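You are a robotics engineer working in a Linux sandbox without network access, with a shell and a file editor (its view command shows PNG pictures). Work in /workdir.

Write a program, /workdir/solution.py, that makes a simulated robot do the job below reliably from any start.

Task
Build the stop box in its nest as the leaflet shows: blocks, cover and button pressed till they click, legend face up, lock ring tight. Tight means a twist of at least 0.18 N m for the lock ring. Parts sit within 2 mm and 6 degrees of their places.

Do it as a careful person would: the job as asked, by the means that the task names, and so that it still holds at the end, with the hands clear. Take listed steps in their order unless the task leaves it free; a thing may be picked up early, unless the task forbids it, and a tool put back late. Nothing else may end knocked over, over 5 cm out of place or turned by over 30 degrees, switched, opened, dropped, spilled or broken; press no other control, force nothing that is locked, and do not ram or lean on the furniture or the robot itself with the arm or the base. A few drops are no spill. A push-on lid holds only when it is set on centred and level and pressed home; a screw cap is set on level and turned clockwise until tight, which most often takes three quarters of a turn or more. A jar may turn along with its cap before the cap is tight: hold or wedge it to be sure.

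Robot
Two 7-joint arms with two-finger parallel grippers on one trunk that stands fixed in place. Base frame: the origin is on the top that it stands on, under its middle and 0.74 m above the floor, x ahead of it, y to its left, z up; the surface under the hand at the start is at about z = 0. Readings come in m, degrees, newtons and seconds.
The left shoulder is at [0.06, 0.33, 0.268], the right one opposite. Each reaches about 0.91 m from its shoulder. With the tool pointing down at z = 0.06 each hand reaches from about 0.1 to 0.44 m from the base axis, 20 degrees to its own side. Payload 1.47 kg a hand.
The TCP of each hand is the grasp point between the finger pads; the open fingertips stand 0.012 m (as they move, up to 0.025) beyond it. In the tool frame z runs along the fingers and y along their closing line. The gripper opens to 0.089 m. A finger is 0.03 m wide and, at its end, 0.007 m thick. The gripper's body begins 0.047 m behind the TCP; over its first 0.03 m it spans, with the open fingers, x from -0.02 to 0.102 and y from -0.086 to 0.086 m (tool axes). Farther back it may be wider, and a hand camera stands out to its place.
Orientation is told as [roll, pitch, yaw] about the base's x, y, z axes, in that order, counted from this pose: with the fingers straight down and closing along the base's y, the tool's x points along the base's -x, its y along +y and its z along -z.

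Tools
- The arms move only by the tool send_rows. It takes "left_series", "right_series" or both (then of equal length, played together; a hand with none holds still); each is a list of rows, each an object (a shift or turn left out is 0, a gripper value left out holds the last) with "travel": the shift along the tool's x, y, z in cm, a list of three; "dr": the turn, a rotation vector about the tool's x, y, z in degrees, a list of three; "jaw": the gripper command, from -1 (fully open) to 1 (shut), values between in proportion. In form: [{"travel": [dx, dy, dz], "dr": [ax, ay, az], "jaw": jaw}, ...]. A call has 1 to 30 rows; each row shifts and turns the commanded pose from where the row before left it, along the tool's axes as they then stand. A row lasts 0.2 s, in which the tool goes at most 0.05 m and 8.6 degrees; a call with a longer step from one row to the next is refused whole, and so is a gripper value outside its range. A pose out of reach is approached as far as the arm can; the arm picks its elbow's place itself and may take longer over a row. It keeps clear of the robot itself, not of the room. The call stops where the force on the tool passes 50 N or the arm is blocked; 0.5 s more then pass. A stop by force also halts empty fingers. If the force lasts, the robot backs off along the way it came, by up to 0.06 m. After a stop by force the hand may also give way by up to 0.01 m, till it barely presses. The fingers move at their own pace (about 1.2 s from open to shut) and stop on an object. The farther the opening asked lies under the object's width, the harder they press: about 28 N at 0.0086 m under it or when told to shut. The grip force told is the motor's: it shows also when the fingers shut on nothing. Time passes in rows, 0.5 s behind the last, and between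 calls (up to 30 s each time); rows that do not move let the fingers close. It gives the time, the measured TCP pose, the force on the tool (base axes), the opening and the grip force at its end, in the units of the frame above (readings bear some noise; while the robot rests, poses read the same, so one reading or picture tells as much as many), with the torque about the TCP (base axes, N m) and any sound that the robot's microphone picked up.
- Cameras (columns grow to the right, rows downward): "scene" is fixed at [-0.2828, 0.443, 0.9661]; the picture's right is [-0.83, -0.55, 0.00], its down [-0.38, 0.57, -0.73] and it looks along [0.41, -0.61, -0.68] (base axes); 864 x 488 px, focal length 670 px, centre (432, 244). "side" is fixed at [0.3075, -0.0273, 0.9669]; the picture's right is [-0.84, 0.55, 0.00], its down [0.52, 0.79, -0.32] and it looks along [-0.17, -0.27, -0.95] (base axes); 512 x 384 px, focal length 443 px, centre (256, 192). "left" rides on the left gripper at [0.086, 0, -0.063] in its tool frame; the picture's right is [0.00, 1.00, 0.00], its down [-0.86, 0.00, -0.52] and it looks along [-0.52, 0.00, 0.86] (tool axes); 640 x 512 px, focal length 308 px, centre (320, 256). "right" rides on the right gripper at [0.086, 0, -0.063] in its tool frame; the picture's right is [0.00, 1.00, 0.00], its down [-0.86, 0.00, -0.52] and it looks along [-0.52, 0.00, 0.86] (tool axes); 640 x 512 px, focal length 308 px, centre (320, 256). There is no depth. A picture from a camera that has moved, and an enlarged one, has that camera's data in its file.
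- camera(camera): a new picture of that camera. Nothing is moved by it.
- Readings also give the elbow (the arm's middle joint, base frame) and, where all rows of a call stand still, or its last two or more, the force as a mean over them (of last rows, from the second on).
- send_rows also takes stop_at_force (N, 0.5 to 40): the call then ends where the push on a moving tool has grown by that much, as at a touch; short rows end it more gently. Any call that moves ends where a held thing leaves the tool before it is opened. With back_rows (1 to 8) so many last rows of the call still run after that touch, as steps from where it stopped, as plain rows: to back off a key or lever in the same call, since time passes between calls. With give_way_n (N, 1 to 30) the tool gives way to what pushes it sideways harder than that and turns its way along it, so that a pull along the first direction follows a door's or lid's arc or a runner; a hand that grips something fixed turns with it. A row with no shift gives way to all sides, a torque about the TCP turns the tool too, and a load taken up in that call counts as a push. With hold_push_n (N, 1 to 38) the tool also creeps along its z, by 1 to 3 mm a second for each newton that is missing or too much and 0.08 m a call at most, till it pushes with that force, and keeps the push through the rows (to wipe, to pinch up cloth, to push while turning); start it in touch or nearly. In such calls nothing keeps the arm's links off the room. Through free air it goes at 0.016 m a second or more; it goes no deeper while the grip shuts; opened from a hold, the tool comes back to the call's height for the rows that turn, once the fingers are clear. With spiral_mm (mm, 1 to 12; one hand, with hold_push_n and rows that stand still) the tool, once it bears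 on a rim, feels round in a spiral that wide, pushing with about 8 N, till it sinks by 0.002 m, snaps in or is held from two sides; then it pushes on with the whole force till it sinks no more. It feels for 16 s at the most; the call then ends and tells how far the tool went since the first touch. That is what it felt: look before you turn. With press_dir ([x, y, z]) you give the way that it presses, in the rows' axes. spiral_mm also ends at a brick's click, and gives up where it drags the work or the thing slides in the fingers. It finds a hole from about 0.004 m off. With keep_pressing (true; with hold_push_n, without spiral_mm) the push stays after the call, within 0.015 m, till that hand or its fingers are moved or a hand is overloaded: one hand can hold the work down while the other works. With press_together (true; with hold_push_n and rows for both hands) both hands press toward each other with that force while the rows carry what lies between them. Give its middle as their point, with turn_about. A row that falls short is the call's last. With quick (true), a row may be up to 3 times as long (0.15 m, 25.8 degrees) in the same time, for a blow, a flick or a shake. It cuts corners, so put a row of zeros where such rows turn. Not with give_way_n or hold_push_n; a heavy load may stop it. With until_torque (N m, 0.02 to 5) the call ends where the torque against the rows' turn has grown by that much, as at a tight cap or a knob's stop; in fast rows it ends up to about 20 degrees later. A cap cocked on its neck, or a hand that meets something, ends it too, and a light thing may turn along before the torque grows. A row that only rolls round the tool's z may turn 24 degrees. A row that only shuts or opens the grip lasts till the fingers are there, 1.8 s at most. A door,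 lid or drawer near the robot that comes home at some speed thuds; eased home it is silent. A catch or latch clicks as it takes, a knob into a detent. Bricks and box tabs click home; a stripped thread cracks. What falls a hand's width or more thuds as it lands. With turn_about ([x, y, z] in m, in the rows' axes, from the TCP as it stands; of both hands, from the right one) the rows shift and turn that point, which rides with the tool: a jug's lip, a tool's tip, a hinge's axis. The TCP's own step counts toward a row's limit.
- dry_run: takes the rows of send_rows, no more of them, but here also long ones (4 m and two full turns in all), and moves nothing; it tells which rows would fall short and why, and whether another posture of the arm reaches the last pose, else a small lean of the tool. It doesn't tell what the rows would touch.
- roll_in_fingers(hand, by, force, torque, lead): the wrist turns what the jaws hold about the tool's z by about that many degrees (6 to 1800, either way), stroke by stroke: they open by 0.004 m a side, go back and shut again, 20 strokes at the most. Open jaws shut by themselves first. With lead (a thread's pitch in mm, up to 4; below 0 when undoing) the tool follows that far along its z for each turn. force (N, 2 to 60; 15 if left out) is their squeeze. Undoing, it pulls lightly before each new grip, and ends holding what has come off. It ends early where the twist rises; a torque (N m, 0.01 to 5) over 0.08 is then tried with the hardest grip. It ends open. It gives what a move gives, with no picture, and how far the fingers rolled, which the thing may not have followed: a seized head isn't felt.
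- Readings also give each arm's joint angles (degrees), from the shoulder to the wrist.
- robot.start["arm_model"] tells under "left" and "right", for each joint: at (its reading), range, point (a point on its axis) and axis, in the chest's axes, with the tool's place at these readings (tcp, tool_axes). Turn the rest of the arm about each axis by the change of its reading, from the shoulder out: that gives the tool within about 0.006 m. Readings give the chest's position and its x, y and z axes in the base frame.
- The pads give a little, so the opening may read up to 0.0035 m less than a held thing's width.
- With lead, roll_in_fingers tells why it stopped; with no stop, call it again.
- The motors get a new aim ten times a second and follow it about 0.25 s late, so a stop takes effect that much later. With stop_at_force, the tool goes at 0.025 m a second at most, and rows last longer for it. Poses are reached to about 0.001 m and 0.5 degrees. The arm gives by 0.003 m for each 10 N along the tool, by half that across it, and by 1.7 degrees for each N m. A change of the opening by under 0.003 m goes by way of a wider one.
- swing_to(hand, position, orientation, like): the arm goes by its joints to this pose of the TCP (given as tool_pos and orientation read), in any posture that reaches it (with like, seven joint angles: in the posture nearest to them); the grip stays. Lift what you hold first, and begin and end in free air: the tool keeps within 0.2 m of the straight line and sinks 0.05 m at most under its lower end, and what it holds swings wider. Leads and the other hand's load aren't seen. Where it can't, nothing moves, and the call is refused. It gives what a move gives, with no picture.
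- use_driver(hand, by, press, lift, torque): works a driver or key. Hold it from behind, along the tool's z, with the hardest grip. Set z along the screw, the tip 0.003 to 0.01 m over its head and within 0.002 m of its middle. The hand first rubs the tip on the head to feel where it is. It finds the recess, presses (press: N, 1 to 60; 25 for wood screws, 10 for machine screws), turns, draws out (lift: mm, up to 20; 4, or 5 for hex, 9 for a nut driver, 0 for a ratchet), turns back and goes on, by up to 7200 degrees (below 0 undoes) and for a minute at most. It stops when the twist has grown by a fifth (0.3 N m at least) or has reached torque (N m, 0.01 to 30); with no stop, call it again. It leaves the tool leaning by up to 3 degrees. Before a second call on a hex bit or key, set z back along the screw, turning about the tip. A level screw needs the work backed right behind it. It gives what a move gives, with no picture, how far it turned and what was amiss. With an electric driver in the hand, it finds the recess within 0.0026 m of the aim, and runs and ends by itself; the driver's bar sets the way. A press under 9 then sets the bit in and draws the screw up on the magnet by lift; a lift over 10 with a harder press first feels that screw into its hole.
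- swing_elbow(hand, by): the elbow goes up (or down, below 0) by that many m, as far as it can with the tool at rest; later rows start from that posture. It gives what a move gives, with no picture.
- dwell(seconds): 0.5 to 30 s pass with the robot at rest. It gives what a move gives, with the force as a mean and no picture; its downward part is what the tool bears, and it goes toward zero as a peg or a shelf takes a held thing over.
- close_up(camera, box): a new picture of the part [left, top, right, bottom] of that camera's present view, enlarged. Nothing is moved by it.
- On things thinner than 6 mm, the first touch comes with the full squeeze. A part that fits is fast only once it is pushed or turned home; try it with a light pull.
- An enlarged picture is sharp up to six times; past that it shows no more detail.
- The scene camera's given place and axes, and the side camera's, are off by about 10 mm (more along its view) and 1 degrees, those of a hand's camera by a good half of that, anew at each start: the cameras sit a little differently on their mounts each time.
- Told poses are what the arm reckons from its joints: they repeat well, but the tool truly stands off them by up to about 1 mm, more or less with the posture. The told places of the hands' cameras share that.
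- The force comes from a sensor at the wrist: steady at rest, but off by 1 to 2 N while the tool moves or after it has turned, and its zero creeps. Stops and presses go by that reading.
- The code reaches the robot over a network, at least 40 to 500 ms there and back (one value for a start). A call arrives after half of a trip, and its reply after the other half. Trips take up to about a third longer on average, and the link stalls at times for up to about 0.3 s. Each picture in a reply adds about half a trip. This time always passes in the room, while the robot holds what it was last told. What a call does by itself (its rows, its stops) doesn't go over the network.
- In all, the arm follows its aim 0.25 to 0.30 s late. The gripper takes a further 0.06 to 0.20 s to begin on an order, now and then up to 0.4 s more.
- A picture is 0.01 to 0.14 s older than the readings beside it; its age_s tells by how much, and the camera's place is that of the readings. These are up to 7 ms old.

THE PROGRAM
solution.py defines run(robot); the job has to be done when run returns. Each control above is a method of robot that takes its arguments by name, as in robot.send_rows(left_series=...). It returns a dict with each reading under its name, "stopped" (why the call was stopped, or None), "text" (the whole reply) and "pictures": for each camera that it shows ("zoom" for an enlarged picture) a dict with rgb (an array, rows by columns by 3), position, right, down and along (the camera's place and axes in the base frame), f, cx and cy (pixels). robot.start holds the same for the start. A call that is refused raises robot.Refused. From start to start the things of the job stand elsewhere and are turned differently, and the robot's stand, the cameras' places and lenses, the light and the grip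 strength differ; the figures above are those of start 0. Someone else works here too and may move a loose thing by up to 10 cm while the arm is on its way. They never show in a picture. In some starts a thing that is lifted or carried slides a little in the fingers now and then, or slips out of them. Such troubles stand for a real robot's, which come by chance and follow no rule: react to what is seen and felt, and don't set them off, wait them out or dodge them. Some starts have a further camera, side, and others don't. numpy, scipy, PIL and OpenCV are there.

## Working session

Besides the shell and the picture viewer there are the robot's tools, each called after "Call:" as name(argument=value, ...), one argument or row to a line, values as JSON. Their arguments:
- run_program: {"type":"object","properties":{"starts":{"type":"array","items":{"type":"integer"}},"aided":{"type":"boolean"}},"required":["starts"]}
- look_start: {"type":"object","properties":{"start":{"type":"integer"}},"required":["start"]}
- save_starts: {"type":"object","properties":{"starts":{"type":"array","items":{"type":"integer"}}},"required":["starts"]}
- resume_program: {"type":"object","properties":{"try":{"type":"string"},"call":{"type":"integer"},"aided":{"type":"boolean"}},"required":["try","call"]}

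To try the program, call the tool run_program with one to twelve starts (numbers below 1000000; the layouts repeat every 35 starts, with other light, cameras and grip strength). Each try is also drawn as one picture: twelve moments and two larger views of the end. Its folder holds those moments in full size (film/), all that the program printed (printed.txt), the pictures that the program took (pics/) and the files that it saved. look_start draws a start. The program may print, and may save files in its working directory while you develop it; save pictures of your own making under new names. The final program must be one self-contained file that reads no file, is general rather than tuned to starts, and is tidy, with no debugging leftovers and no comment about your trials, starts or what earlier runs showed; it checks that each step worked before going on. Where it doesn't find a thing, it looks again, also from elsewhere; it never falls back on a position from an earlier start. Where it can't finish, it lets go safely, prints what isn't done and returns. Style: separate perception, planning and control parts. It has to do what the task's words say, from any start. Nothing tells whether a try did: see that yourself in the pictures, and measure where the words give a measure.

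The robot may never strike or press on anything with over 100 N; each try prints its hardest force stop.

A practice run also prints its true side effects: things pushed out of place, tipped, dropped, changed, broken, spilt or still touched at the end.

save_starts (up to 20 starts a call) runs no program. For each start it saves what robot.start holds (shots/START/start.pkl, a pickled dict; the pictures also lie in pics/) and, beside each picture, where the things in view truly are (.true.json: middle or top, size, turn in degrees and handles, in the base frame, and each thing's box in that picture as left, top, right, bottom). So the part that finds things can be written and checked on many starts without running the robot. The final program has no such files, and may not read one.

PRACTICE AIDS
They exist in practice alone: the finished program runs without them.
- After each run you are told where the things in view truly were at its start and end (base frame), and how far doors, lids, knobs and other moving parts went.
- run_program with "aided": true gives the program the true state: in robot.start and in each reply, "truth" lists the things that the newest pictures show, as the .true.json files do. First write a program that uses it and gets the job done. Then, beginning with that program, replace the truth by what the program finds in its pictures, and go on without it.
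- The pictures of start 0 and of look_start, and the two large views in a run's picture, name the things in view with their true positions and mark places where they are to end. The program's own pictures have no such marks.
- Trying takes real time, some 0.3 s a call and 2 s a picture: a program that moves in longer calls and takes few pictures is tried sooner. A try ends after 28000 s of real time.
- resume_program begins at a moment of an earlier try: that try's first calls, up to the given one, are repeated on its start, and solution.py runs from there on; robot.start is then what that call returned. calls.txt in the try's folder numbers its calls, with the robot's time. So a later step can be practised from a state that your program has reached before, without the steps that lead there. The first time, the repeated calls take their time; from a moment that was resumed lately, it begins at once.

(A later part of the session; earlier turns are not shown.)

```bash
cd /workdir; cat src/50_arm.py src/60_hands.py
```

```text
# ======================================================================================
# Control: one arm with its gripper and camera
# ======================================================================================

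class Arm:
    """Speaks to the robot for one arm, and keeps track of the pose that it was last told."""

    def __init__(self, robot, side, readings):
        self.robot, self.side, self.readings = robot, side, readings
        chest = shift(*np.multiply(robot.start["chest position"], 1000))
        chest[:3, :3] = np.transpose(robot.start["chest axes"])
        self.chain = Chain(robot.start["arm_model"][side], chest)
        self.camera = Camera()
        self.aim = self.pose
        self.sounds = []

    def reading(self, name):
        return self.readings[f"{self.side}_{name}"]

    @property
    def pose(self):
        pose = shift(*np.multiply(self.reading("tool_pos"), 1000))
        pose[:3, :3] = Rotation.from_euler("xyz", self.reading("orientation"), degrees=True).as_matrix()
        return pose @ POINT_DOWN

    @property
    def gap(self):
        return self.reading("finger_gap") * 1000

    @property
    def twist(self):
        """The torque that resists a clockwise turn, seen from above."""
        return self.reading("torque")[2]

    def call(self, control, **arguments):
        reply = getattr(self.robot, control)(**arguments)
        self.readings.update(reply)
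        for heard in re.findall(r"^heard: (.*)", reply["text"], re.MULTILINE):
            self.sounds += heard.split(", ")
        log_call(self, control, arguments, reply)  #D
        return reply

    def send(self, rows, **options):
        return self.call("send_rows", **{f"{self.side}_series": rows}, **options)

    def rows(self, poses, step, swing):
        """Rows that lead from the aim through these poses, each within a step and a swing."""
        rows, here = [], self.aim
        for goal in poses:
            start = here
            count = int(np.ceil(max(distance(here, goal) / step, angle_between(here, goal) / swing, 1e-6)))
            for i in range(count):
                there = blend(start, goal, (i + 1) / count)
                travel, rotation = moved(inverse(here), there[:3, 3]).round(1), turn_between(here, there).round(1)
                rows.append({"travel": (travel / 10).tolist(), "dr": rotation.tolist()})
                here = here @ shift(*travel) @ turn(*rotation)
        return rows

    def follow(self, *poses, step=25.0, swing=8.0, gap=None, **options):
        """Moves through poses in straight lines and tells whether the last one was reached."""
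        rows = self.rows(poses, step, swing)
        if gap is not None:
            rows[0]["jaw"] = self.jaw(gap)
        return self.play(rows, **options) and self.arrived(poses[-1])

    def play(self, rows, **options):
        """Sends any number of rows and tells whether they ran to their end."""
        for first in range(0, len(rows), 30):
            if self.send(rows[first:first + 30], **options)["stopped"]:
                self.aim = self.pose
                return False
        for row in rows:
            self.aim = self.aim @ shift(*np.multiply(row["travel"], 10)) @ turn(*row["dr"])
        return True

    def roll(self, angle, swing, sink=0.0, **options):
        """Turns about the tool's axis, clockwise from above, by a swing to a row; tells whether it got there."""
        row = {"travel": [0, 0, sink / 10], "dr": [0, 0, float(np.copysign(swing, angle))]}
        return self.play([row] * round(abs(angle) / swing), **options)

    def swing(self, pose, halvings=2):
        """Goes to a pose by the joints, in halves if the tool would sag too far; tells whether it got there."""
        joints = self.chain.posture(pose)
        if joints is None:
            return False
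        angles = Rotation.from_matrix((pose @ POINT_DOWN)[:3, :3]).as_euler("xyz", degrees=True)
        try:
            self.call("swing_to", hand=self.side, position=(pose[:3, 3] / 1000).tolist(),
                      orientation=angles.tolist(), like=joints.tolist())
        except self.robot.Refused:
            note("refused", halvings, vec(pose), joints)  #D
            middle = self.chain.forward((joints + self.reading("joint angles")) / 2)[0]
            middle[2, 3] = max(middle[2, 3], min(pose[2, 3], self.aim[2, 3]))
            return halvings > 0 and self.swing(middle, halvings - 1) and self.swing(pose, halvings - 1)
        self.aim = pose
        return self.arrived(pose)

    def arrived(self, pose):
        there = distance(self.pose, pose) < 2.5 and angle_between(self.pose, pose) < 2
        if not there:
            self.aim = self.pose
        return there

    def can_follow(self, pose):
        reply = self.robot.dry_run(**{f"{self.side}_series": self.rows([pose], 1000, 170)})
        if "fall short" in reply["text"]: note(reply["text"])  #D
        return "fall short" not in reply["text"]

    @staticmethod
    def jaw(gap):
        return float(np.clip(1 - 2 * gap / FULL_GAP, -1, 1))

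    def set_gap(self, gap):
        self.send([{"jaw": self.jaw(gap)}])

    def rest(self):
        self.call("dwell", seconds=0.5)

    def look(self, around=None, radius=0.0):
        """A picture from the hand's camera: its whole view, or enlarged round a point."""
        if around is None:
            picture = self.call("camera", camera=self.side)["pictures"][self.side]
        else:
            picture = self.call("close_up", camera=self.side, box=self.frame(around, radius))["pictures"]["zoom"]
        left, _, right = np.linalg.svd(np.column_stack([picture[axis] for axis in ("right", "down", "along")]))
        tool = self.pose
        tool[:3, :3] = left @ right @ CAMERA_MOUNT[:3, :3].T
        log_view(self, picture, tool)  #D
        return View(picture, tool, self.gap, self.camera)

    def frame(self, point, radius):
        """The box of the camera's view that holds a ball."""
        told = self.robot.start["pictures"][self.side]
        size = np.array(told["rgb"].shape[1::-1])
        x, y, depth = moved(inverse(self.pose @ self.camera.mount), point)
        depth = max(depth, 30.0)
        half = np.minimum(size / size[1] * told["f"] * radius / depth, size / 2)
        middle = np.clip((told["cx"] + told["f"] * x / depth, told["cy"] + told["f"] * y / depth), half, size - half)
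        return [int(round(limit)) for limit in (*(middle - half), *(middle + half))]


# ======================================================================================
# Control: finding, taking and carrying parts
# ======================================================================================

class Unfinished(Exception):
    """The job cannot go on."""


class Mishap(Exception):
    """A step went wrong in a way that allows another try."""


class Hands:
    """Both arms, what is known of the table, and the part that is being carried."""
    HOVER = 55

    def __init__(self, robot):
        readings = dict(robot.start)
        self.arms = {side: Arm(robot, side, readings) for side in ("right", "left")}
        self.planner = Planner({side: arm.chain for side, arm in self.arms.items()})
        self.arm, self.load = self.arms["right"], None
        self.astray = []  # parts that have to be sought, each where it was last seen

    def start(self):
        for arm in self.arms.values():
            arm.follow(at_height(arm.aim, max(380, arm.aim[2, 3])), step=40)
        self.arm = self.arms["left"]
        self.use("right")

    def use(self, side):
        """Parks the arm at work if the other one is to take over."""
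        if self.arm.side != side:
            if not self.travel(PARKING[self.arm.side]):
                raise Unfinished(f"the {self.arm.side} arm did not get out of the way")
            self.arm = self.arms[side]

    def move(self, *poses, **options):
        there = self.arm.follow(*poses, **options)
        self.check_load()
        return there

    def rise(self, by):
        self.move(shift(z=by) @ self.arm.aim, step=15)

    def travel(self, goal, gap=None):
        """Rises, swings over and comes down to a pose; tells whether it got there."""
        arm = self.arm
        route = self.planner.route(arm.side, arm.aim, goal, max(arm.gap, gap or 0), self.load)
        if route is None:
            note("NO ROUTE", vec(arm.aim), vec(goal))  #D
            return False
        if distance(arm.aim, route[0]) > 3:
            self.move(route[0])
        if gap is not None and abs(arm.gap - gap) > 2:
            arm.set_gap(gap)
        for pose in route[1:]:
            there = arm.swing(pose)
            self.check_load()
            if not there:
                return False
        return distance(route[-1], goal) < 0.1 or arm.can_follow(goal) and self.move(goal)

    def check_load(self):
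        """Notices a part that has slipped out of the fingers."""
        arm, load = self.arm, self.load
        if load and arm.gap < load.width - 4:
            arm.set_gap(0)
            if arm.gap < 2:
                self.astray.append(self.release(load.width + 4))
                note("SLIPPED", load.kind.name)  #D
                raise Mishap(f"the {load.kind.name} slipped out of the fingers")
            load.width, load.upright = arm.gap, False

    def release(self, gap):
        """Opens the fingers and returns the part as they held it."""
        thing = Thing(self.load.kind, self.arm.pose @ self.load.held)
        self.arm.set_gap(gap)
        self.load = None
        return thing

    def views_from(self, stations, around=None, radius=0.0):
        self.use("right")
        return [self.arm.look(around, radius) for station in stations if self.travel(station, FULL_GAP)]

    def survey(self, kinds):
        """Finds the nest and the parts and maps the room; returns the pose of the nest."""
        camera, planner = self.arm.camera, self.planner
        views = self.views_from(STATIONS)
        camera.learn_colours(views)
        nest = self.find_nest(views)
        if nest is None:
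            views += self.views_from(MORE_STATIONS)
            nest = self.find_nest(views)
        if nest is None:
            raise Unfinished("the nest was not found")
        planner.fixed = [Thing(KINDS["nest"], nest)]
        planner.loose = find_things(views, kinds, planner.fixed)
        if len(planner.loose) < len(kinds):
            views += self.views_from(MORE_STATIONS)
            planner.loose = find_things(views, kinds, planner.fixed)
        missing = Counter(kinds) - Counter(thing.kind for thing in planner.loose)
        self.astray = [Thing(kind, nest) for kind in missing.elements()]
        for thing in planner.loose:
            if thing.pose[2, 3] > 10:
                thing.pose = thing.pose @ turn(z=heading(nest))
                planner.fixed.append(Thing(KINDS["stand"], at_height(thing.pose, 0)))
        planner.room = Room(views, planner.fixed + planner.loose)
        log_things(self)  #D
        return nest

    def find_nest(self, views):
        """Looks closely at what seems to be the nest, which also tells how the camera sits on the hand."""
        arm = self.arm
        self.planner.room = Room(views, [])
        for _, nest in sorted(candidates(views, KINDS["nest"]), key=SCORE, reverse=True):
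            arm.camera.mount, pose, near = CAMERA_MOUNT, nest.pose, []
            side = arm.chain.bearing(pose) + wrap(heading(pose) - arm.chain.bearing(pose), 90)
            for height, radius, sides in ((200, 85, (side - 90, side + 90)), (62, 70, (side + 90, side - 90))):
                stations = [hand_at(*pose[:2, 3], height, side) for side in sides]
                near += self.views_from(stations, moved(pose, (0, 0, 15)), radius)
                pose, share = calibrate(arm.camera, pose, near, views)
                note("calibrate", share, vec(pose), arm.camera.debug)  #D
                if share < 0.5 or len(near) < 2:
                    break
                self.planner.room = Room(views, [Thing(nest.kind, pose)])
            else:
                arm.camera.calibrated = True
                return pose
        return None

    def find(self, seated):
        """The next loose part of the kind that is to be seated; one that has gone astray comes first."""
        for lost in [thing for thing in self.astray if thing.kind is seated.kind]:
            self.planner.loose.insert(0, self.search(lost, seated))
            self.astray.remove(lost)
            log_things(self)  #D
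        return next(thing for thing in self.planner.loose if thing.kind is seated.kind)

    def lose(self, thing):
        self.planner.loose.remove(thing)
        self.astray.append(thing)

    def search(self, lost, seated):
        """Finds a part again. It may lie any way up, and may have dropped onto its seat."""
        planner, kind = self.planner, lost.kind
        known = planner.fixed + planner.loose
        last_seen = seated.middle if apart(lost.middle, seated.middle) < 40 else np.r_[lost.middle[:2], 15]
        for point in self.leads(kind, last_seen, known):
            note("LEAD", kind.name, point)  #D
            close = self.views_from(planner.viewpoints(point, 90, 3), point, kind.solid.radius + 40)
            guesses = [lost.pose, *(perches(seated.pose) if apart(point, seated.middle) < 40 else ())]
            thing = locate(close, kind, point, known, guesses)
            if thing:
                planner.room.forget(thing)
                log_truth(self, kind, thing.pose)  #D
                return thing
        raise Unfinished(f"the {kind.name} was not found")

    def leads(self, kind, last_seen, known):
        """Points worth a close look: where a part was last seen, then what more and more stations show."""
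        room, views, tried = self.planner.room, [], [last_seen]
        yield last_seen
        stations = sorted(STATIONS + MORE_STATIONS, key=lambda station: apart(station[:3, 3], last_seen))
        for station in self.planner.viewpoints(last_seen, 200, 2) + stations:
            views += self.views_from([station])
            for _, point in sorted(strays(views, kind, known), reverse=True,
                                   key=lambda stray: stray[0] / (100 + apart(stray[1], last_seen))):
                on_table = point[2] < 45 and (room.height_at(point) == 0 or station is stations[-1])
                on_box = apart(point, self.planner.fixed[0].middle) < 70
                if (on_table or on_box) and all(apart(point, other) > 20 for other in tried):
                    tried.append(point)
                    yield point

    def inspect(self, thing):
        """Measures a part from above, and tells whether it lies about where it was."""
        arm = self.arm
        if thing.exact:
            return True
        view = arm.look(thing.middle, thing.kind.solid.radius + 22)
        if arm.camera.calibrated:
            pose = measure_on_table(view, thing)
        else:
            arm.camera.learn_colours([arm.look()])
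            score, pose = settle([view], thing.kind, thing.pose)
            pose = thing.pose if score > LEAST_MATCH and distance(pose, thing.pose) < 15 else None
        if pose is not None:
            thing.pose = pose
            log_truth(self, thing.kind, pose)  #D
        return pose is not None

    def approach(self, thing, goal):
        """Brings a hand over a part and returns the grasp that suits it as seen from there."""
        grasp = None
        for _ in range(8):
            earlier, grasp = grasp, self.planner.grasp(thing, goal, grasp)
            if grasp is None:
                break
            if earlier and grasp.resembles(earlier):
                return grasp
            note("GRASP", thing.kind.name, grasp.side, vec(thing.pose), "lean %.0f" % lean(thing.pose), "tool", vec(grasp.tool), "tilt %.0f" % (180 - lean(grasp.tool)), grasp.width, grasp.opening, grasp.final, "cost %.0f" % grasp.cost)  #D
            self.use(grasp.side)
            if not (self.travel(grasp.above(self.HOVER), grasp.opening) and self.arm.can_follow(grasp.tool)):
                self.planner.failed.append(grasp)
                grasp = None
            elif not self.inspect(thing):
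                self.lose(thing)
                raise Mishap(f"the {thing.kind.name} is no longer where it was")
        raise Unfinished(f"the {thing.kind.name} is out of reach")

    def reach_round(self, thing, grasp):
        """Lowers the open fingers round a part; round a thin one on the table, they feel for the table."""
        arm = self.arm
        if thing.kind.thin and lowest_of_hand(grasp.tool, grasp.width) < 1:
            arm.follow(grasp.above(self.HOVER), gap=grasp.width + 6)
            if arm.follow(grasp.above(5), step=5, stop_at_force=5):
                arm.follow(grasp.above(-4), step=1, stop_at_force=2)
        else:
            arm.follow(grasp.above(self.HOVER), gap=grasp.opening)
            arm.follow(grasp.tool, step=5, stop_at_force=5)
        return distance(arm.pose, grasp.tool) < 2.5

    def pick_up(self, thing, goal=None):
        """Takes a part and lifts it; tells whether it is held in such a way that it can be fitted."""
        grasp = self.approach(thing, goal)
        arm = self.arm
        if self.reach_round(thing, grasp):
            arm.set_gap(grasp.width - 10)
            if abs(arm.gap - grasp.width) < 3.2:
                self.planner.loose.remove(thing)
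                self.load = Load(thing, grasp, arm.pose, arm.gap)
                self.move(grasp.above(self.HOVER), step=15)
                return grasp.final
            arm.set_gap(grasp.opening)
        arm.follow(grasp.above(self.HOVER), step=15)
        self.planner.failed.append(grasp)
        self.lose(thing)
        raise Mishap(f"the fingers did not get hold of the {thing.kind.name}")

    def put_aside(self):
        """Sets the carried part down on the open table, or else where it was taken from."""
        arm, load = self.arm, self.load
        for tool in self.planner.places(arm.side, load, arm.aim):
            if self.travel(shift(z=45) @ tool) and arm.can_follow(tool):
                if self.move(shift(z=8) @ tool, step=5, stop_at_force=4):
                    self.move(shift(z=-8) @ tool, step=2, stop_at_force=3)
                thing = self.release(load.grasp.opening)
                note("PUT ASIDE", vec(thing.pose), "lean %.0f" % lean(thing.pose), load.upright)  #D
                if load.upright and lean(thing.pose) < 4 and abs(thing.pose[2, 3]) < 4:
                    self.planner.loose.insert(0, Thing(load.kind, stood(thing.pose)))
                else:
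                    self.astray.append(thing)
                self.rise(self.HOVER)
                return
        raise Unfinished(f"there is no place to set the {load.kind.name} down")

    def withdraw(self):
        """Leaves the hands empty and clear of everything."""
        try:
            if self.load:
                self.put_aside()
        except (Unfinished, Mishap) as trouble:
            print(f"While letting go: {trouble}.")
        self.arm.follow(at_height(self.arm.aim, max(260, self.arm.aim[2, 3])))
```

```bash
cd /workdir; cat src/30_find.py src/35_room.py src/36_measure.py src/37_locate.py
```

```text
# ======================================================================================
# Perception: finding things by their colour and outline
# ======================================================================================

LEAST_MATCH = 0.52


def overlap(view, kind, pose):
    """How well a thing's silhouette agrees with the patch of its colour, from 0 to 1; None if hidden."""
    middle = moved(pose, kind.solid.middle)
    scale, pixel = view.scale(middle), view.project(middle)
    if not view.inside(pixel):
        return None
    half = int(1.5 * scale * kind.solid.radius) + 5
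    corner = pixel.astype(int) - half
    colours = cv2.warpAffine(view.colours, np.c_[np.eye(2), -corner], (2 * half, 2 * half),
                             flags=cv2.INTER_NEAREST, borderValue=HIDDEN)
    shape = view.silhouette(kind.solid, pose, corner, colours.shape)
    seen, own = shape & (colours != HIDDEN), np.any([colours == colour for colour in kind.colours], axis=0)
    if seen.sum() < 0.7 * shape.sum():
        return None
    return (own & seen).sum() / (seen | own & grown(shape, 2 + 0.25 * half)).sum()


def match(views, kind, pose):
    """The mean overlap in the views that show the place. Of several views two must; one may disagree."""
    overlaps = sorted(share for share in (overlap(view, kind, pose) for view in views) if share is not None)
    overlaps = overlaps[len(overlaps) > 2:]
    return sum(overlaps) / max(len(overlaps), min(len(views), 2))


def patches(view, kind):
    """The middles of the patches of a kind's colour that have a fitting size and lie on the table."""
    count, patch, boxes, middles = cv2.connectedComponentsWithStats(np.isin(view.colours, kind.colours).view(np.uint8))
    for index in np.flatnonzero(boxes[1:, 4] > 25) + 1:
        across = 2 * kind.solid.radius * view.scale(view.on_level(middles[index], 10))
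        if 0.3 < boxes[index, 2:4].max() / across < 1.5:
            left, top, width, height = boxes[index, :4]
            window = np.s_[max(top - 8, 0):top + height + 8, max(left - 8, 0):left + width + 8]
            own = patch[window] == index
            if np.mean(np.isin(view.colours[window][grown(own, 7) & ~grown(own, 3)], (TABLE, SHADE))) > 0.3:
                yield middles[index]


def settle(views, kind, pose):
    """Turns and shifts a thing on the table to where it matches the views best."""
    def altered(x, y, angle):
        middle = moved(pose, kind.solid.middle)
        return shift(*middle + (x, y, 0)) @ turn(z=angle) @ shift(*-middle) @ pose

    period = kind.period_at(pose)
    best, pose = max(((match(views, kind, altered(0, 0, angle)), altered(0, 0, angle))
                      for angle in np.arange(0, period or 1, 15)), key=SCORE)
    for step in (4, 2, 1):
        steps = step * np.diag([1, 1, 3])[:3 if period else 2]
        for _ in range(6):
            score, nearby = max(((match(views, kind, altered(*move)), altered(*move)) for move in (*steps, *-steps)),
                                key=SCORE)
            if score <= best:
                break
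            best, pose = score, nearby
    return best, pose


def candidates(views, kind):
    """Each place where a thing of this kind may lie, with its match."""
    for support in kind.supports:
        tried, rest = [], shift(z=support)
        middle = moved(rest, kind.solid.middle)
        for view in views:
            for pixel in patches(view, kind):
                place = view.on_level(pixel, middle[2])
                pose = shift(*place - middle) @ rest
                if all(np.linalg.norm(place - other) > 12 for other in tried) and match(views, kind, pose) > 0.15:
                    tried.append(place)
                    score, pose = settle(views, kind, pose)
                    if score > LEAST_MATCH:
                        yield score, Thing(kind, pose)


def find_things(views, wanted, known=()):
    """The best matches for a list of kinds, each at a place of its own, away from the known things."""
    def together(first, second):
        return apart(first.middle, second.middle) < 22

    places = []
    for score, thing in sorted((pair for kind in dict.fromkeys(wanted) for pair in candidates(views, kind)),
                               key=SCORE, reverse=True):
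        if not any(together(thing, other) for other in known):
            place = next((place for place in places if any(together(thing, other) for _, other in place.values())), {})
            if not place:
                places.append(place)
            thing.score = score  #D
            place.setdefault(thing.kind, (score, thing))
    scores = np.array([[place.get(kind, [0])[0] for place in places] for kind in wanted])
    return [places[column][wanted[row]][1] for row, column in zip(*linear_sum_assignment(-scores ** 2))
            if scores[row, column]]


class Room:
    """What stands on the table besides the job's things: the space that no picture has shown to be empty."""
    CELL, LEVEL, TALLEST = 8, 12, 300

    def __init__(self, views, things):
        self.cells = np.moveaxis(np.mgrid[-160:800:self.CELL, -880:600:self.CELL], 0, -1).astype(float)
        self.heights = np.full(self.cells.shape[:2], self.TALLEST)
        for view in views:
            self.carve(view, self.clear_pixels(view, things))
        lowest = ndimage.minimum_filter(self.heights, 3)
        layers = [np.insert(self.cells[(lowest <= level) & (level <= self.heights)], 2, level, axis=1)
                  for level in range(self.LEVEL, self.TALLEST + 1, self.LEVEL)]
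        self.cloud = np.vstack([TRUNK.cloud, *layers])

    def height_at(self, point):
        cell = np.round((point[:2] - self.cells[0, 0]) / self.CELL).astype(int)
        return self.heights[tuple(np.clip(cell, 0, np.subtract(self.heights.shape, 1)))]

    def forget(self, thing):
        """Clears the bump that a part left in the map while it was not known."""
        if self.height_at(thing.middle) > 0:
            reach = thing.kind.solid.radius + 15
            self.cloud = self.cloud[np.linalg.norm((self.cloud - thing.middle) * (1, 1, 0.4), axis=1) > reach]

    @staticmethod
    def clear_pixels(view, things):
        """Where a view shows the table with its white tape, or a known thing with its shadow."""
        scale = view.focal / view.pose[2, 3]
        clear = ~closed(view.colours != TABLE, 4)
        for thing in things:
            clear |= grown(view.silhouette(thing.kind.solid, thing.pose), 8 * scale)
        clear |= closed(clear, 18 * scale) & np.isin(view.colours, (WHITE, GREY, DARK))
        return closed(clear, 6 * scale) & (view.colours != HIDDEN)

    def carve(self, view, clear):
        for level in range(0, self.TALLEST, self.LEVEL):
            pixels = view.project(np.insert(self.cells, 2, level, axis=2)).round().astype(int)
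            empty = view.inside(pixels) & (self.heights > level)
            empty[empty] = clear[pixels[empty][:, 1], pixels[empty][:, 0]]
            self.heights[empty] = level


# ======================================================================================
# Perception: exact poses from close views
# ======================================================================================

def calibrate(camera, nest, near, far):
    """Finds how the camera sits on the hand, from views of the nest with the hand turned both ways.

    Returns the pose of the nest, with x toward the slot of the base, and the share of edges met.
    """
    def mount(values):
        return CAMERA_MOUNT @ motion(values[:6])

    def plate(values):
        return nest @ shift(*values[6:8]) @ turn(z=values[8])

    def base(values):
        return plate(values) @ shift(*values[9:11]) @ turn(z=values[11])

    def sights(views, solid, place, channels, **options):
        return [Sight(view, solid, lambda values, tool=view.tool: inverse(tool @ mount(values)) @ place(values),
                      channels, **options) for view in views]

    spread, values = (5, 5, 8, 0.5, 0.5, 0.5, 15, 15, 5, 0.5, 0.5, 0.5), None
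    outlines = sights(near, NEST, plate, HUE) + sights(far, NEST, plate, HUE, slack=2.0)
    for reach in (15, 12, 10, 8, 6, 4, 3, 2, 1.2, 1, 0.7, 0.5, 0.5):
        rims = sights(near, RIM, base, BRIGHTNESS) if reach < 1.5 else []
        values, shares = fit_edges(outlines + rims, spread, [reach], values)
        camera.mount = mount(values)

    def slot_edges(pose):
        seen = [(view, view.edges(SLOT, pose)) for view in near]
        return sum(np.minimum(edge_strengths(view, edges, np.arange(-2, 2.1, 0.5), BRIGHTNESS).max(1), 15).sum()
                   for view, edges in seen if len(edges.points))

    side = max((turn(z=angle) for angle in (0, 90, 180, 270)), key=lambda side: slot_edges(base(values) @ side))
    camera.debug = values, sorted(slot_edges(base(values) @ turn(z=a)) for a in (0, 90, 180, 270))  #D
    return plate(values) @ side, np.mean(shares[:len(near)])


FIXED = 0.01


def table_spread(kind, pose):
    """How far a fit may move a thing that lies on the table."""
    return 2, 2, FIXED, FIXED, FIXED, 6 if kind.period_at(pose) else FIXED


def fit_pose(view, kind, pose, spread, reaches, frame=None, screens=()):
    """Moves a thing till its edges fit a view; returns the share of them that were met, and its pose.

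    spread is how far it is expected to shift along the axes of a frame and to turn about them.
    """
    frame = shift(*moved(pose, kind.solid.middle)) if frame is None else frame
    back, rest = inverse(view.pose) @ frame, inverse(frame) @ pose
    sight = Sight(view, kind.solid, lambda values: back @ motion(values) @ rest, kind.channels, screens)
    values, shares = fit_edges([sight], spread, reaches)
    note("fit", kind.name, values, round(shares[0], 2))  #D
    return shares[0], frame @ motion(values) @ rest


def edge_contrasts(view, thing, shifts, step, screens=()):
    """For each shift of a thing and each point of its edges: the change of colour over a step (mm) to both sides."""
    edges = view.edges(thing.kind.solid, thing.pose, screens)
    if not len(edges.points):
        return np.zeros((len(shifts), 1))
    pixels = view.project(moved(thing.pose, edges.points) + shifts[:, None])
    across = step * view.scale(thing.middle) * edges.normals
    change = sample(view.smooth, pixels + across) - sample(view.smooth, pixels - across)
    return np.sqrt(np.minimum(np.linalg.norm(change @ thing.kind.channels.T, axis=2), 50))


def level_shifts(reach, count):
    return np.mgrid[-reach:reach:count * 1j, -reach:reach:count * 1j, :1].reshape(3, -1).T


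def snap_to_edges(view, kind, pose):
    """Shifts and turns a thing on the table to where its edges meet the strongest ones of the picture."""
    middle, shifts, options = moved(pose, kind.solid.middle), level_shifts(9, 19), []
    for angle in range(0, kind.period_at(pose) or 1, 5):
        turned = shift(*middle) @ turn(z=angle) @ shift(*-middle) @ pose
        scores = edge_contrasts(view, Thing(kind, turned), shifts, 0.7).mean(1)
        options.append((scores.max(), shift(*shifts[scores.argmax()]) @ turned))
    return max(options, key=SCORE)[1]


def measure_on_table(view, thing):
    """The exact pose of a thing that lies about where it was last seen, or None if it does not."""
    kind = thing.kind
    score, pose = settle([view], kind, thing.pose)
    note("settle", kind.name, round(score, 2), pose[:2, 3] - thing.pose[:2, 3])  #D
    if score < LEAST_MATCH:
        return None
    share, pose = fit_pose(view, kind, snap_to_edges(view, kind, pose), table_spread(kind, pose), (1.5, 1, 0.7, 0.5))
    return pose if share > 0.4 else None


def measure_in_hand(view, kind, held):
    """The pose of a held part in the tool's frame; it may have slid and swung between the pads."""
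    pads = view.tool @ shift(z=fingertip(view.gap) - 6)
    share, pose = 0, None
    for across, along, swing, reaches in ((0.1, 1, 0.25, (1.5,)), (0.2, 4, 1, (5, 3, 2)), (6, 8, 10, (8, 6, 4, 3, 2))):
        if share < 0.85:
            spread = across, 0.3, along, 0.25, swing, 0.25
            fit = fit_pose(view, kind, view.tool @ held, spread, (*reaches, 1.2, 0.7, 0.4), pads)
            share, pose = fit if fit[0] > share + 0.1 else (share, pose)
    return inverse(view.tool) @ pose if share > 0.35 else None


def measure_box(view, nest, landmarks, things):
    """The pose of the box, which has a little play in its nest, from the edges of its landmarks.

    The landmarks, and the things that may hide them, are given as they stand when the box is centred.
    """
    shifts = level_shifts(3.3, 23)
    contrasts = np.hstack([edge_contrasts(view, mark, shifts, 0.4, screens(things, mark)) for mark in landmarks])
    start = shift(*shifts[np.argmax(contrasts.mean(1) - 0.03 * (shifts ** 2).sum(1))]) @ nest

    def box(values):
        return start @ shift(*values[:2]) @ turn(z=values[2])

    def place(mark, values):
        return inverse(view.pose) @ box(values) @ inverse(nest) @ mark.pose

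    sights = [Sight(view, mark.kind.solid, partial(place, mark), mark.kind.channels, screens(things, mark))
              for mark in landmarks]
    values, shares = fit_edges(sights, (0.6, 0.6, 0.6), (0.8, 0.6, 0.4))
    note("box", view.tool[:3, :3].T @ (box(values) - nest)[:3, 3], "yaw %.1f" % values[2], np.array(shares))  #D
    return box(values) if max(shares) > 0.45 else nest


def screens(things, but):
    """The solids that may hide a thing."""
    return [(thing.kind.solid, thing.pose) for thing in things
            if thing.kind is not but.kind or distance(thing.pose, but.pose) > 8]


def is_at(thing, pose):
    """Whether a part is at a place, as nearly as pictures tell."""
    offset, period = inverse(pose) @ thing.pose, 360 if thing.kind.lettered else thing.kind.period
    return np.hypot(*offset[:2, 3]) < 2.5 and abs(offset[2, 3]) < 5 and lean(offset) < 6 \
        and not (period and abs(wrap(heading(offset), period)) > 6)


def sits_there(view, thing, screens):
    """Whether a view shows a part at its place."""
    spread = (1.5, 1.5, 2, FIXED, FIXED, 2 if thing.kind.period else FIXED)
    share, pose = fit_pose(view, thing.kind, thing.pose, spread, (2, 1.2, 0.7, 0.4), screens=screens)
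    return share > 0.45 and is_at(Thing(thing.kind, pose), thing.pose)


# ======================================================================================
# Perception: parts that have fallen or been moved, and may lie any way up
# ======================================================================================

def evidence(view, kind, known):
    """The pixels of a kind's colour: those of no known thing, the others, and how the rest speaks against it."""
    coloured, (covered, taken) = view.colours == kind.colours[0], np.zeros((2, *view.colours.shape), bool)
    for thing in known:
        if view.inside(view.project(thing.middle), -200):
            shape = grown(view.silhouette(thing.kind.solid, thing.pose), 2.5 * view.scale(thing.middle))
            covered |= shape
            if thing.kind.colours[:1] == kind.colours[:1]:
                taken |= shape
    own = coloured & ~taken
    if GREY in kind.colours:
        own |= (view.colours == GREY) & ~covered & grown(ndimage.binary_opening(own), 5 * view.focal / view.pose[2, 3])
    unsure = covered | np.isin(view.colours, (*kind.colours, SHADE, DARK))
    return own, coloured & taken, np.where(own | coloured | (view.colours == HIDDEN), 0, np.where(unsure, 0.4, 1))


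def strays(views, kind, known):
    """Points at which two or more views show a patch of a kind's colour, each with how plainly they do."""
    masks, radius = [evidence(view, kind, known)[0] for view in views], kind.solid.radius
    fills = [ndimage.uniform_filter(mask * np.float32(1), int(1.5 * radius * view.focal / view.pose[2, 3]))
             for view, mask in zip(views, masks)]
    for view, mask in zip(views, masks):
        _, _, boxes, middles = cv2.connectedComponentsWithStats(closed(mask, 2).view(np.uint8))
        for (_, _, width, height, area), pixel in zip(boxes[1:], middles[1:]):
            points = np.array([view.on_level(pixel, level) for level in range(3, 110, 4)])
            across = 2 * radius * view.scale(points[0])
            if 0.25 < max(width, height) / across < 2 and area > max(0.025 * across ** 2, 15):
                agreed = sum((sample(fill, other.project(points)[None])[0] * other.inside(other.project(points))
                              for other, fill in zip(views, fills) if other is not view), np.zeros(len(points)))
                if agreed.max() > 0.06:
                    yield agreed.max() * min(area / across ** 2, 0.25), points[agreed.argmax()]


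class Cutout:
    """A small copy of the evidence that a view gives round a point."""
    RADIUS, SIZE = 22, 80

    def __init__(self, view, kind, point, known):
        self.view, self.kind = view, kind
        self.zoom = self.RADIUS / (view.scale(point) * kind.solid.radius)
        self.corner = view.project(point) * self.zoom - self.SIZE / 2
        self.own, self.taken, self.against = (
            cv2.warpAffine(ndimage.uniform_filter(layer.astype(np.float32), 3), np.c_[self.zoom * np.eye(2), -self.corner],
                           (self.SIZE, self.SIZE)) for layer in evidence(view, kind, known))
        grid, middle = np.mgrid[:self.SIZE, :self.SIZE][::-1].T.swapaxes(0, 1), np.full(2, self.SIZE / 2)
        for _ in range(6):
            near = self.own * (np.linalg.norm(grid - middle, axis=2) < 1.2 * self.RADIUS)
            middle = (np.tensordot(near, grid) + middle) / (near.sum() + 1)
        self.own, self.middle = near, (middle + self.corner) / self.zoom

    def overlap(self, pose):
        shape = self.view.silhouette(self.kind.solid, pose, self.corner, self.own.shape, self.zoom)
        taken = self.taken[shape].sum()
        return (self.own[shape].sum() + 0.45 * taken) / (self.own.sum() + taken + self.against[shape].sum() + 20)


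def crossing(cutouts, near):
    """The point nearest to the lines of sight through the middles of the patches."""
    weights, target = 0.01 * np.eye(3), 0.01 * np.asarray(near)
    for cutout in cutouts:
        eye = cutout.view.pose[:3, 3]
        ray = cutout.view.on_level(cutout.middle, 0) - eye
        across = np.eye(3) - np.outer(ray, ray) / (ray @ ray)
        weights, target = weights + across, target + across @ eye
    return np.linalg.solve(weights, target)


def attitudes(kind):
    """Turns that bring a shape into every attitude, about 16 degrees apart."""
    for index in range(80 if kind.period else 160):
        leant = turn(z=137.5 * index) @ turn(y=np.degrees(np.arccos(1 - (index + 0.5) / 80)))
        yield from (leant @ turn(z=spin) for spin in range(0, kind.period or 1, 15))


def outline_poses(views, kind, point, known):
    """The few poses whose silhouettes agree best with the views, and a function that rates a pose by that."""
    for _ in range(2):
        cutouts = [Cutout(view, kind, point, known) for view in views]
        point = crossing(cutouts, point)
    centre = shift(*kind.solid.cloud[len(kind.solid.corners):].mean(0))

    def rate(pose):
        return np.mean([cutout.overlap(pose) for cutout in cutouts])

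    def climb(pose):
        best = rate(pose)
        for step in (3, 1.5, 0.7):
            for move in np.tile(np.vstack([np.eye(6), -np.eye(6)]) * step * (1, 1, 1, 3, 3, 3), (3, 1)):
                nearby = pose @ centre @ motion(move) @ inverse(centre)
                score = rate(nearby)
                best, pose = (score, nearby) if score > best else (best, pose)
        return pose

    starts = []
    for pose in sorted((shift(*point) @ turned @ inverse(centre) for turned in attitudes(kind)), key=rate, reverse=True):
        if len(starts) < 8 and not any(kind.turn_between(pose, other) < 25 for other in starts):
            starts.append(pose)
    return sorted(map(climb, starts), key=rate, reverse=True)[:3], rate


def fit_in_views(views, kind, pose, screens, free):
    """Fits a thing to the edges of several views, free in all directions or only on the table."""
    middle = moved(pose, kind.solid.middle)
    frame = pose @ shift(*kind.solid.middle) if free else shift(*middle)
    spread = (2, 2, 2, 6, 6, 6 if kind.period else FIXED) if free else table_spread(kind, pose)

    def place(values):
        return frame @ motion(values) @ inverse(frame) @ pose

    sights = [Sight(view, kind.solid, lambda values, back=inverse(view.pose): back @ place(values), kind.channels,
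                    screens, slack=0.3) for view in views]
    values, shares = fit_edges(sights, spread, (2.5, 2, 1.5, 1, 0.7))
    return np.mean(shares), place(values)


def laid_flat(kind, pose):
    """The nearest pose that lies on the table with one of its axes straight up."""
    axis = pose[:3, np.abs(pose[2, :3]).argmax()]
    righting = np.eye(4)
    righting[:3, :3] = Rotation.align_vectors([UP], [axis * np.sign(axis[2])])[0].as_matrix()
    middle = moved(pose, kind.solid.middle)
    pose = shift(*middle) @ righting @ shift(*-middle) @ pose
    return stood(pose) if lean(pose) < 1 else shift(z=-moved(pose, kind.solid.corners)[:, 2].min()) @ pose


def perches(seat):
    """Poses of a part that has dropped onto its seat, or hangs level or askew on what stands there."""
    askew = [turn(x=x, y=y) for x, y in ((18, 0), (-18, 0), (0, 18), (0, -18))]
    return [seat, shift(z=7) @ seat, shift(z=14) @ seat] + [shift(z=10) @ seat @ turned for turned in askew]


def darkness(view, width):
    """How much each pixel looks like part of a dark mark that many pixels wide; with no width, like black plastic."""
    if not width:
        return np.select([view.colours == colour for colour in (DARK, GREY, SHADE)], [1, 0.7, 0.4]).astype(np.float32)
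    depth = ndimage.black_tophat(np.log(view.smooth.max(2) + 8), int(1.5 * width) + 3)
    return np.minimum(ndimage.maximum_filter(depth, 4) / 0.4, 1)


def marks_seen(views, kind, poses):
    """For each pose, how dark the views are where its marks would show; 0 if they would be hidden."""
    points, normals, width = kind.marks
    totals = np.zeros(len(poses))
    for view in views:
        dark = darkness(view, width * view.scale(poses[0][:3, 3]))
        for index, pose in enumerate(poses):
            eye = moved(inverse(pose), view.pose[:3, 3])
            sight = (eye - points) / np.linalg.norm(eye - points, axis=1, keepdims=True)
            seen = ((sight * normals).sum(1) > 0.2) & ~kind.solid.crossed(points, eye)[0]
            totals[index] += np.mean(seen * (sample(dark, view.project(moved(pose, points))[None])[0] - 0.4))
    return totals / len(views)


def locate(views, kind, point, known, guesses=()):
    """The part that several close views show at about a point, or None."""
    if len(views) < 2:
        return None
    point = max(strays(views, kind, known), default=(0, point),
                key=lambda stray: stray[0] / (20 + apart(stray[1], point)))[1]
    poses, rate = outline_poses(views, kind, point, known)
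    hiding = [(thing.kind.solid, thing.pose) for thing in known]

    def fitted(pose, free=True):
        share, pose = fit_in_views(views, kind, pose, hiding, free)
        sunk = max(-1.5 - moved(pose, kind.solid.corners)[:, 2].min(), 0)
        note("   option share %.2f iou %.2f sunk %.1f lean %.0f" % (share, rate(pose), sunk, lean(pose)))  #D
        return share + rate(pose) - 0.05 * sunk, pose

    def with_marks(score, pose):
        turned = [pose @ turn(z=angle) for angle in range(0, 360, 3 if kind.lettered else 360)]
        marks = marks_seen(views, kind, turned) if kind.marks else np.array([0.1 * pose[2, 2]])
        note("   marks %.2f lean %.0f" % (marks.max(), lean(pose)))  #D
        return score + 1.2 * marks.max(), turned[marks.argmax()]

    def best_fit(starts, free):
        """The best fit from some starts, and its pose turned the way up that the marks tell."""
        best = max((fitted(pose, free) for pose in starts), key=SCORE)
        best = max(best, fitted(best[1], free), key=SCORE)
        flipped = fitted(best[1] @ kind.flip if free else laid_flat(kind, best[1] @ kind.flip), free)
        return max(best[0], flipped[0]), max(with_marks(*best), with_marks(*flipped), key=SCORE)[1]

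    starts = [*(pose @ roll for pose in poses for roll in kind.rolls), *guesses]
    score, pose = best_fit(starts, free=True)
    flat_score, flat = best_fit([laid_flat(kind, start) for start in (pose, *starts[::3])], free=False)
    note("locate", kind.name, "%.2f flat %.2f" % (score, flat_score), moved(pose, kind.solid.middle), "lean %.1f %.1f" % (lean(pose), lean(flat)))  #D
    if max(score, flat_score) < 1.1:
        return None
    if flat_score > score - (0.3 if kind.turn_between(flat, pose) < 20 else 0.05):
        return Thing(kind, flat, exact=lean(flat) > 1)
    return Thing(kind, pose, exact=True)
```

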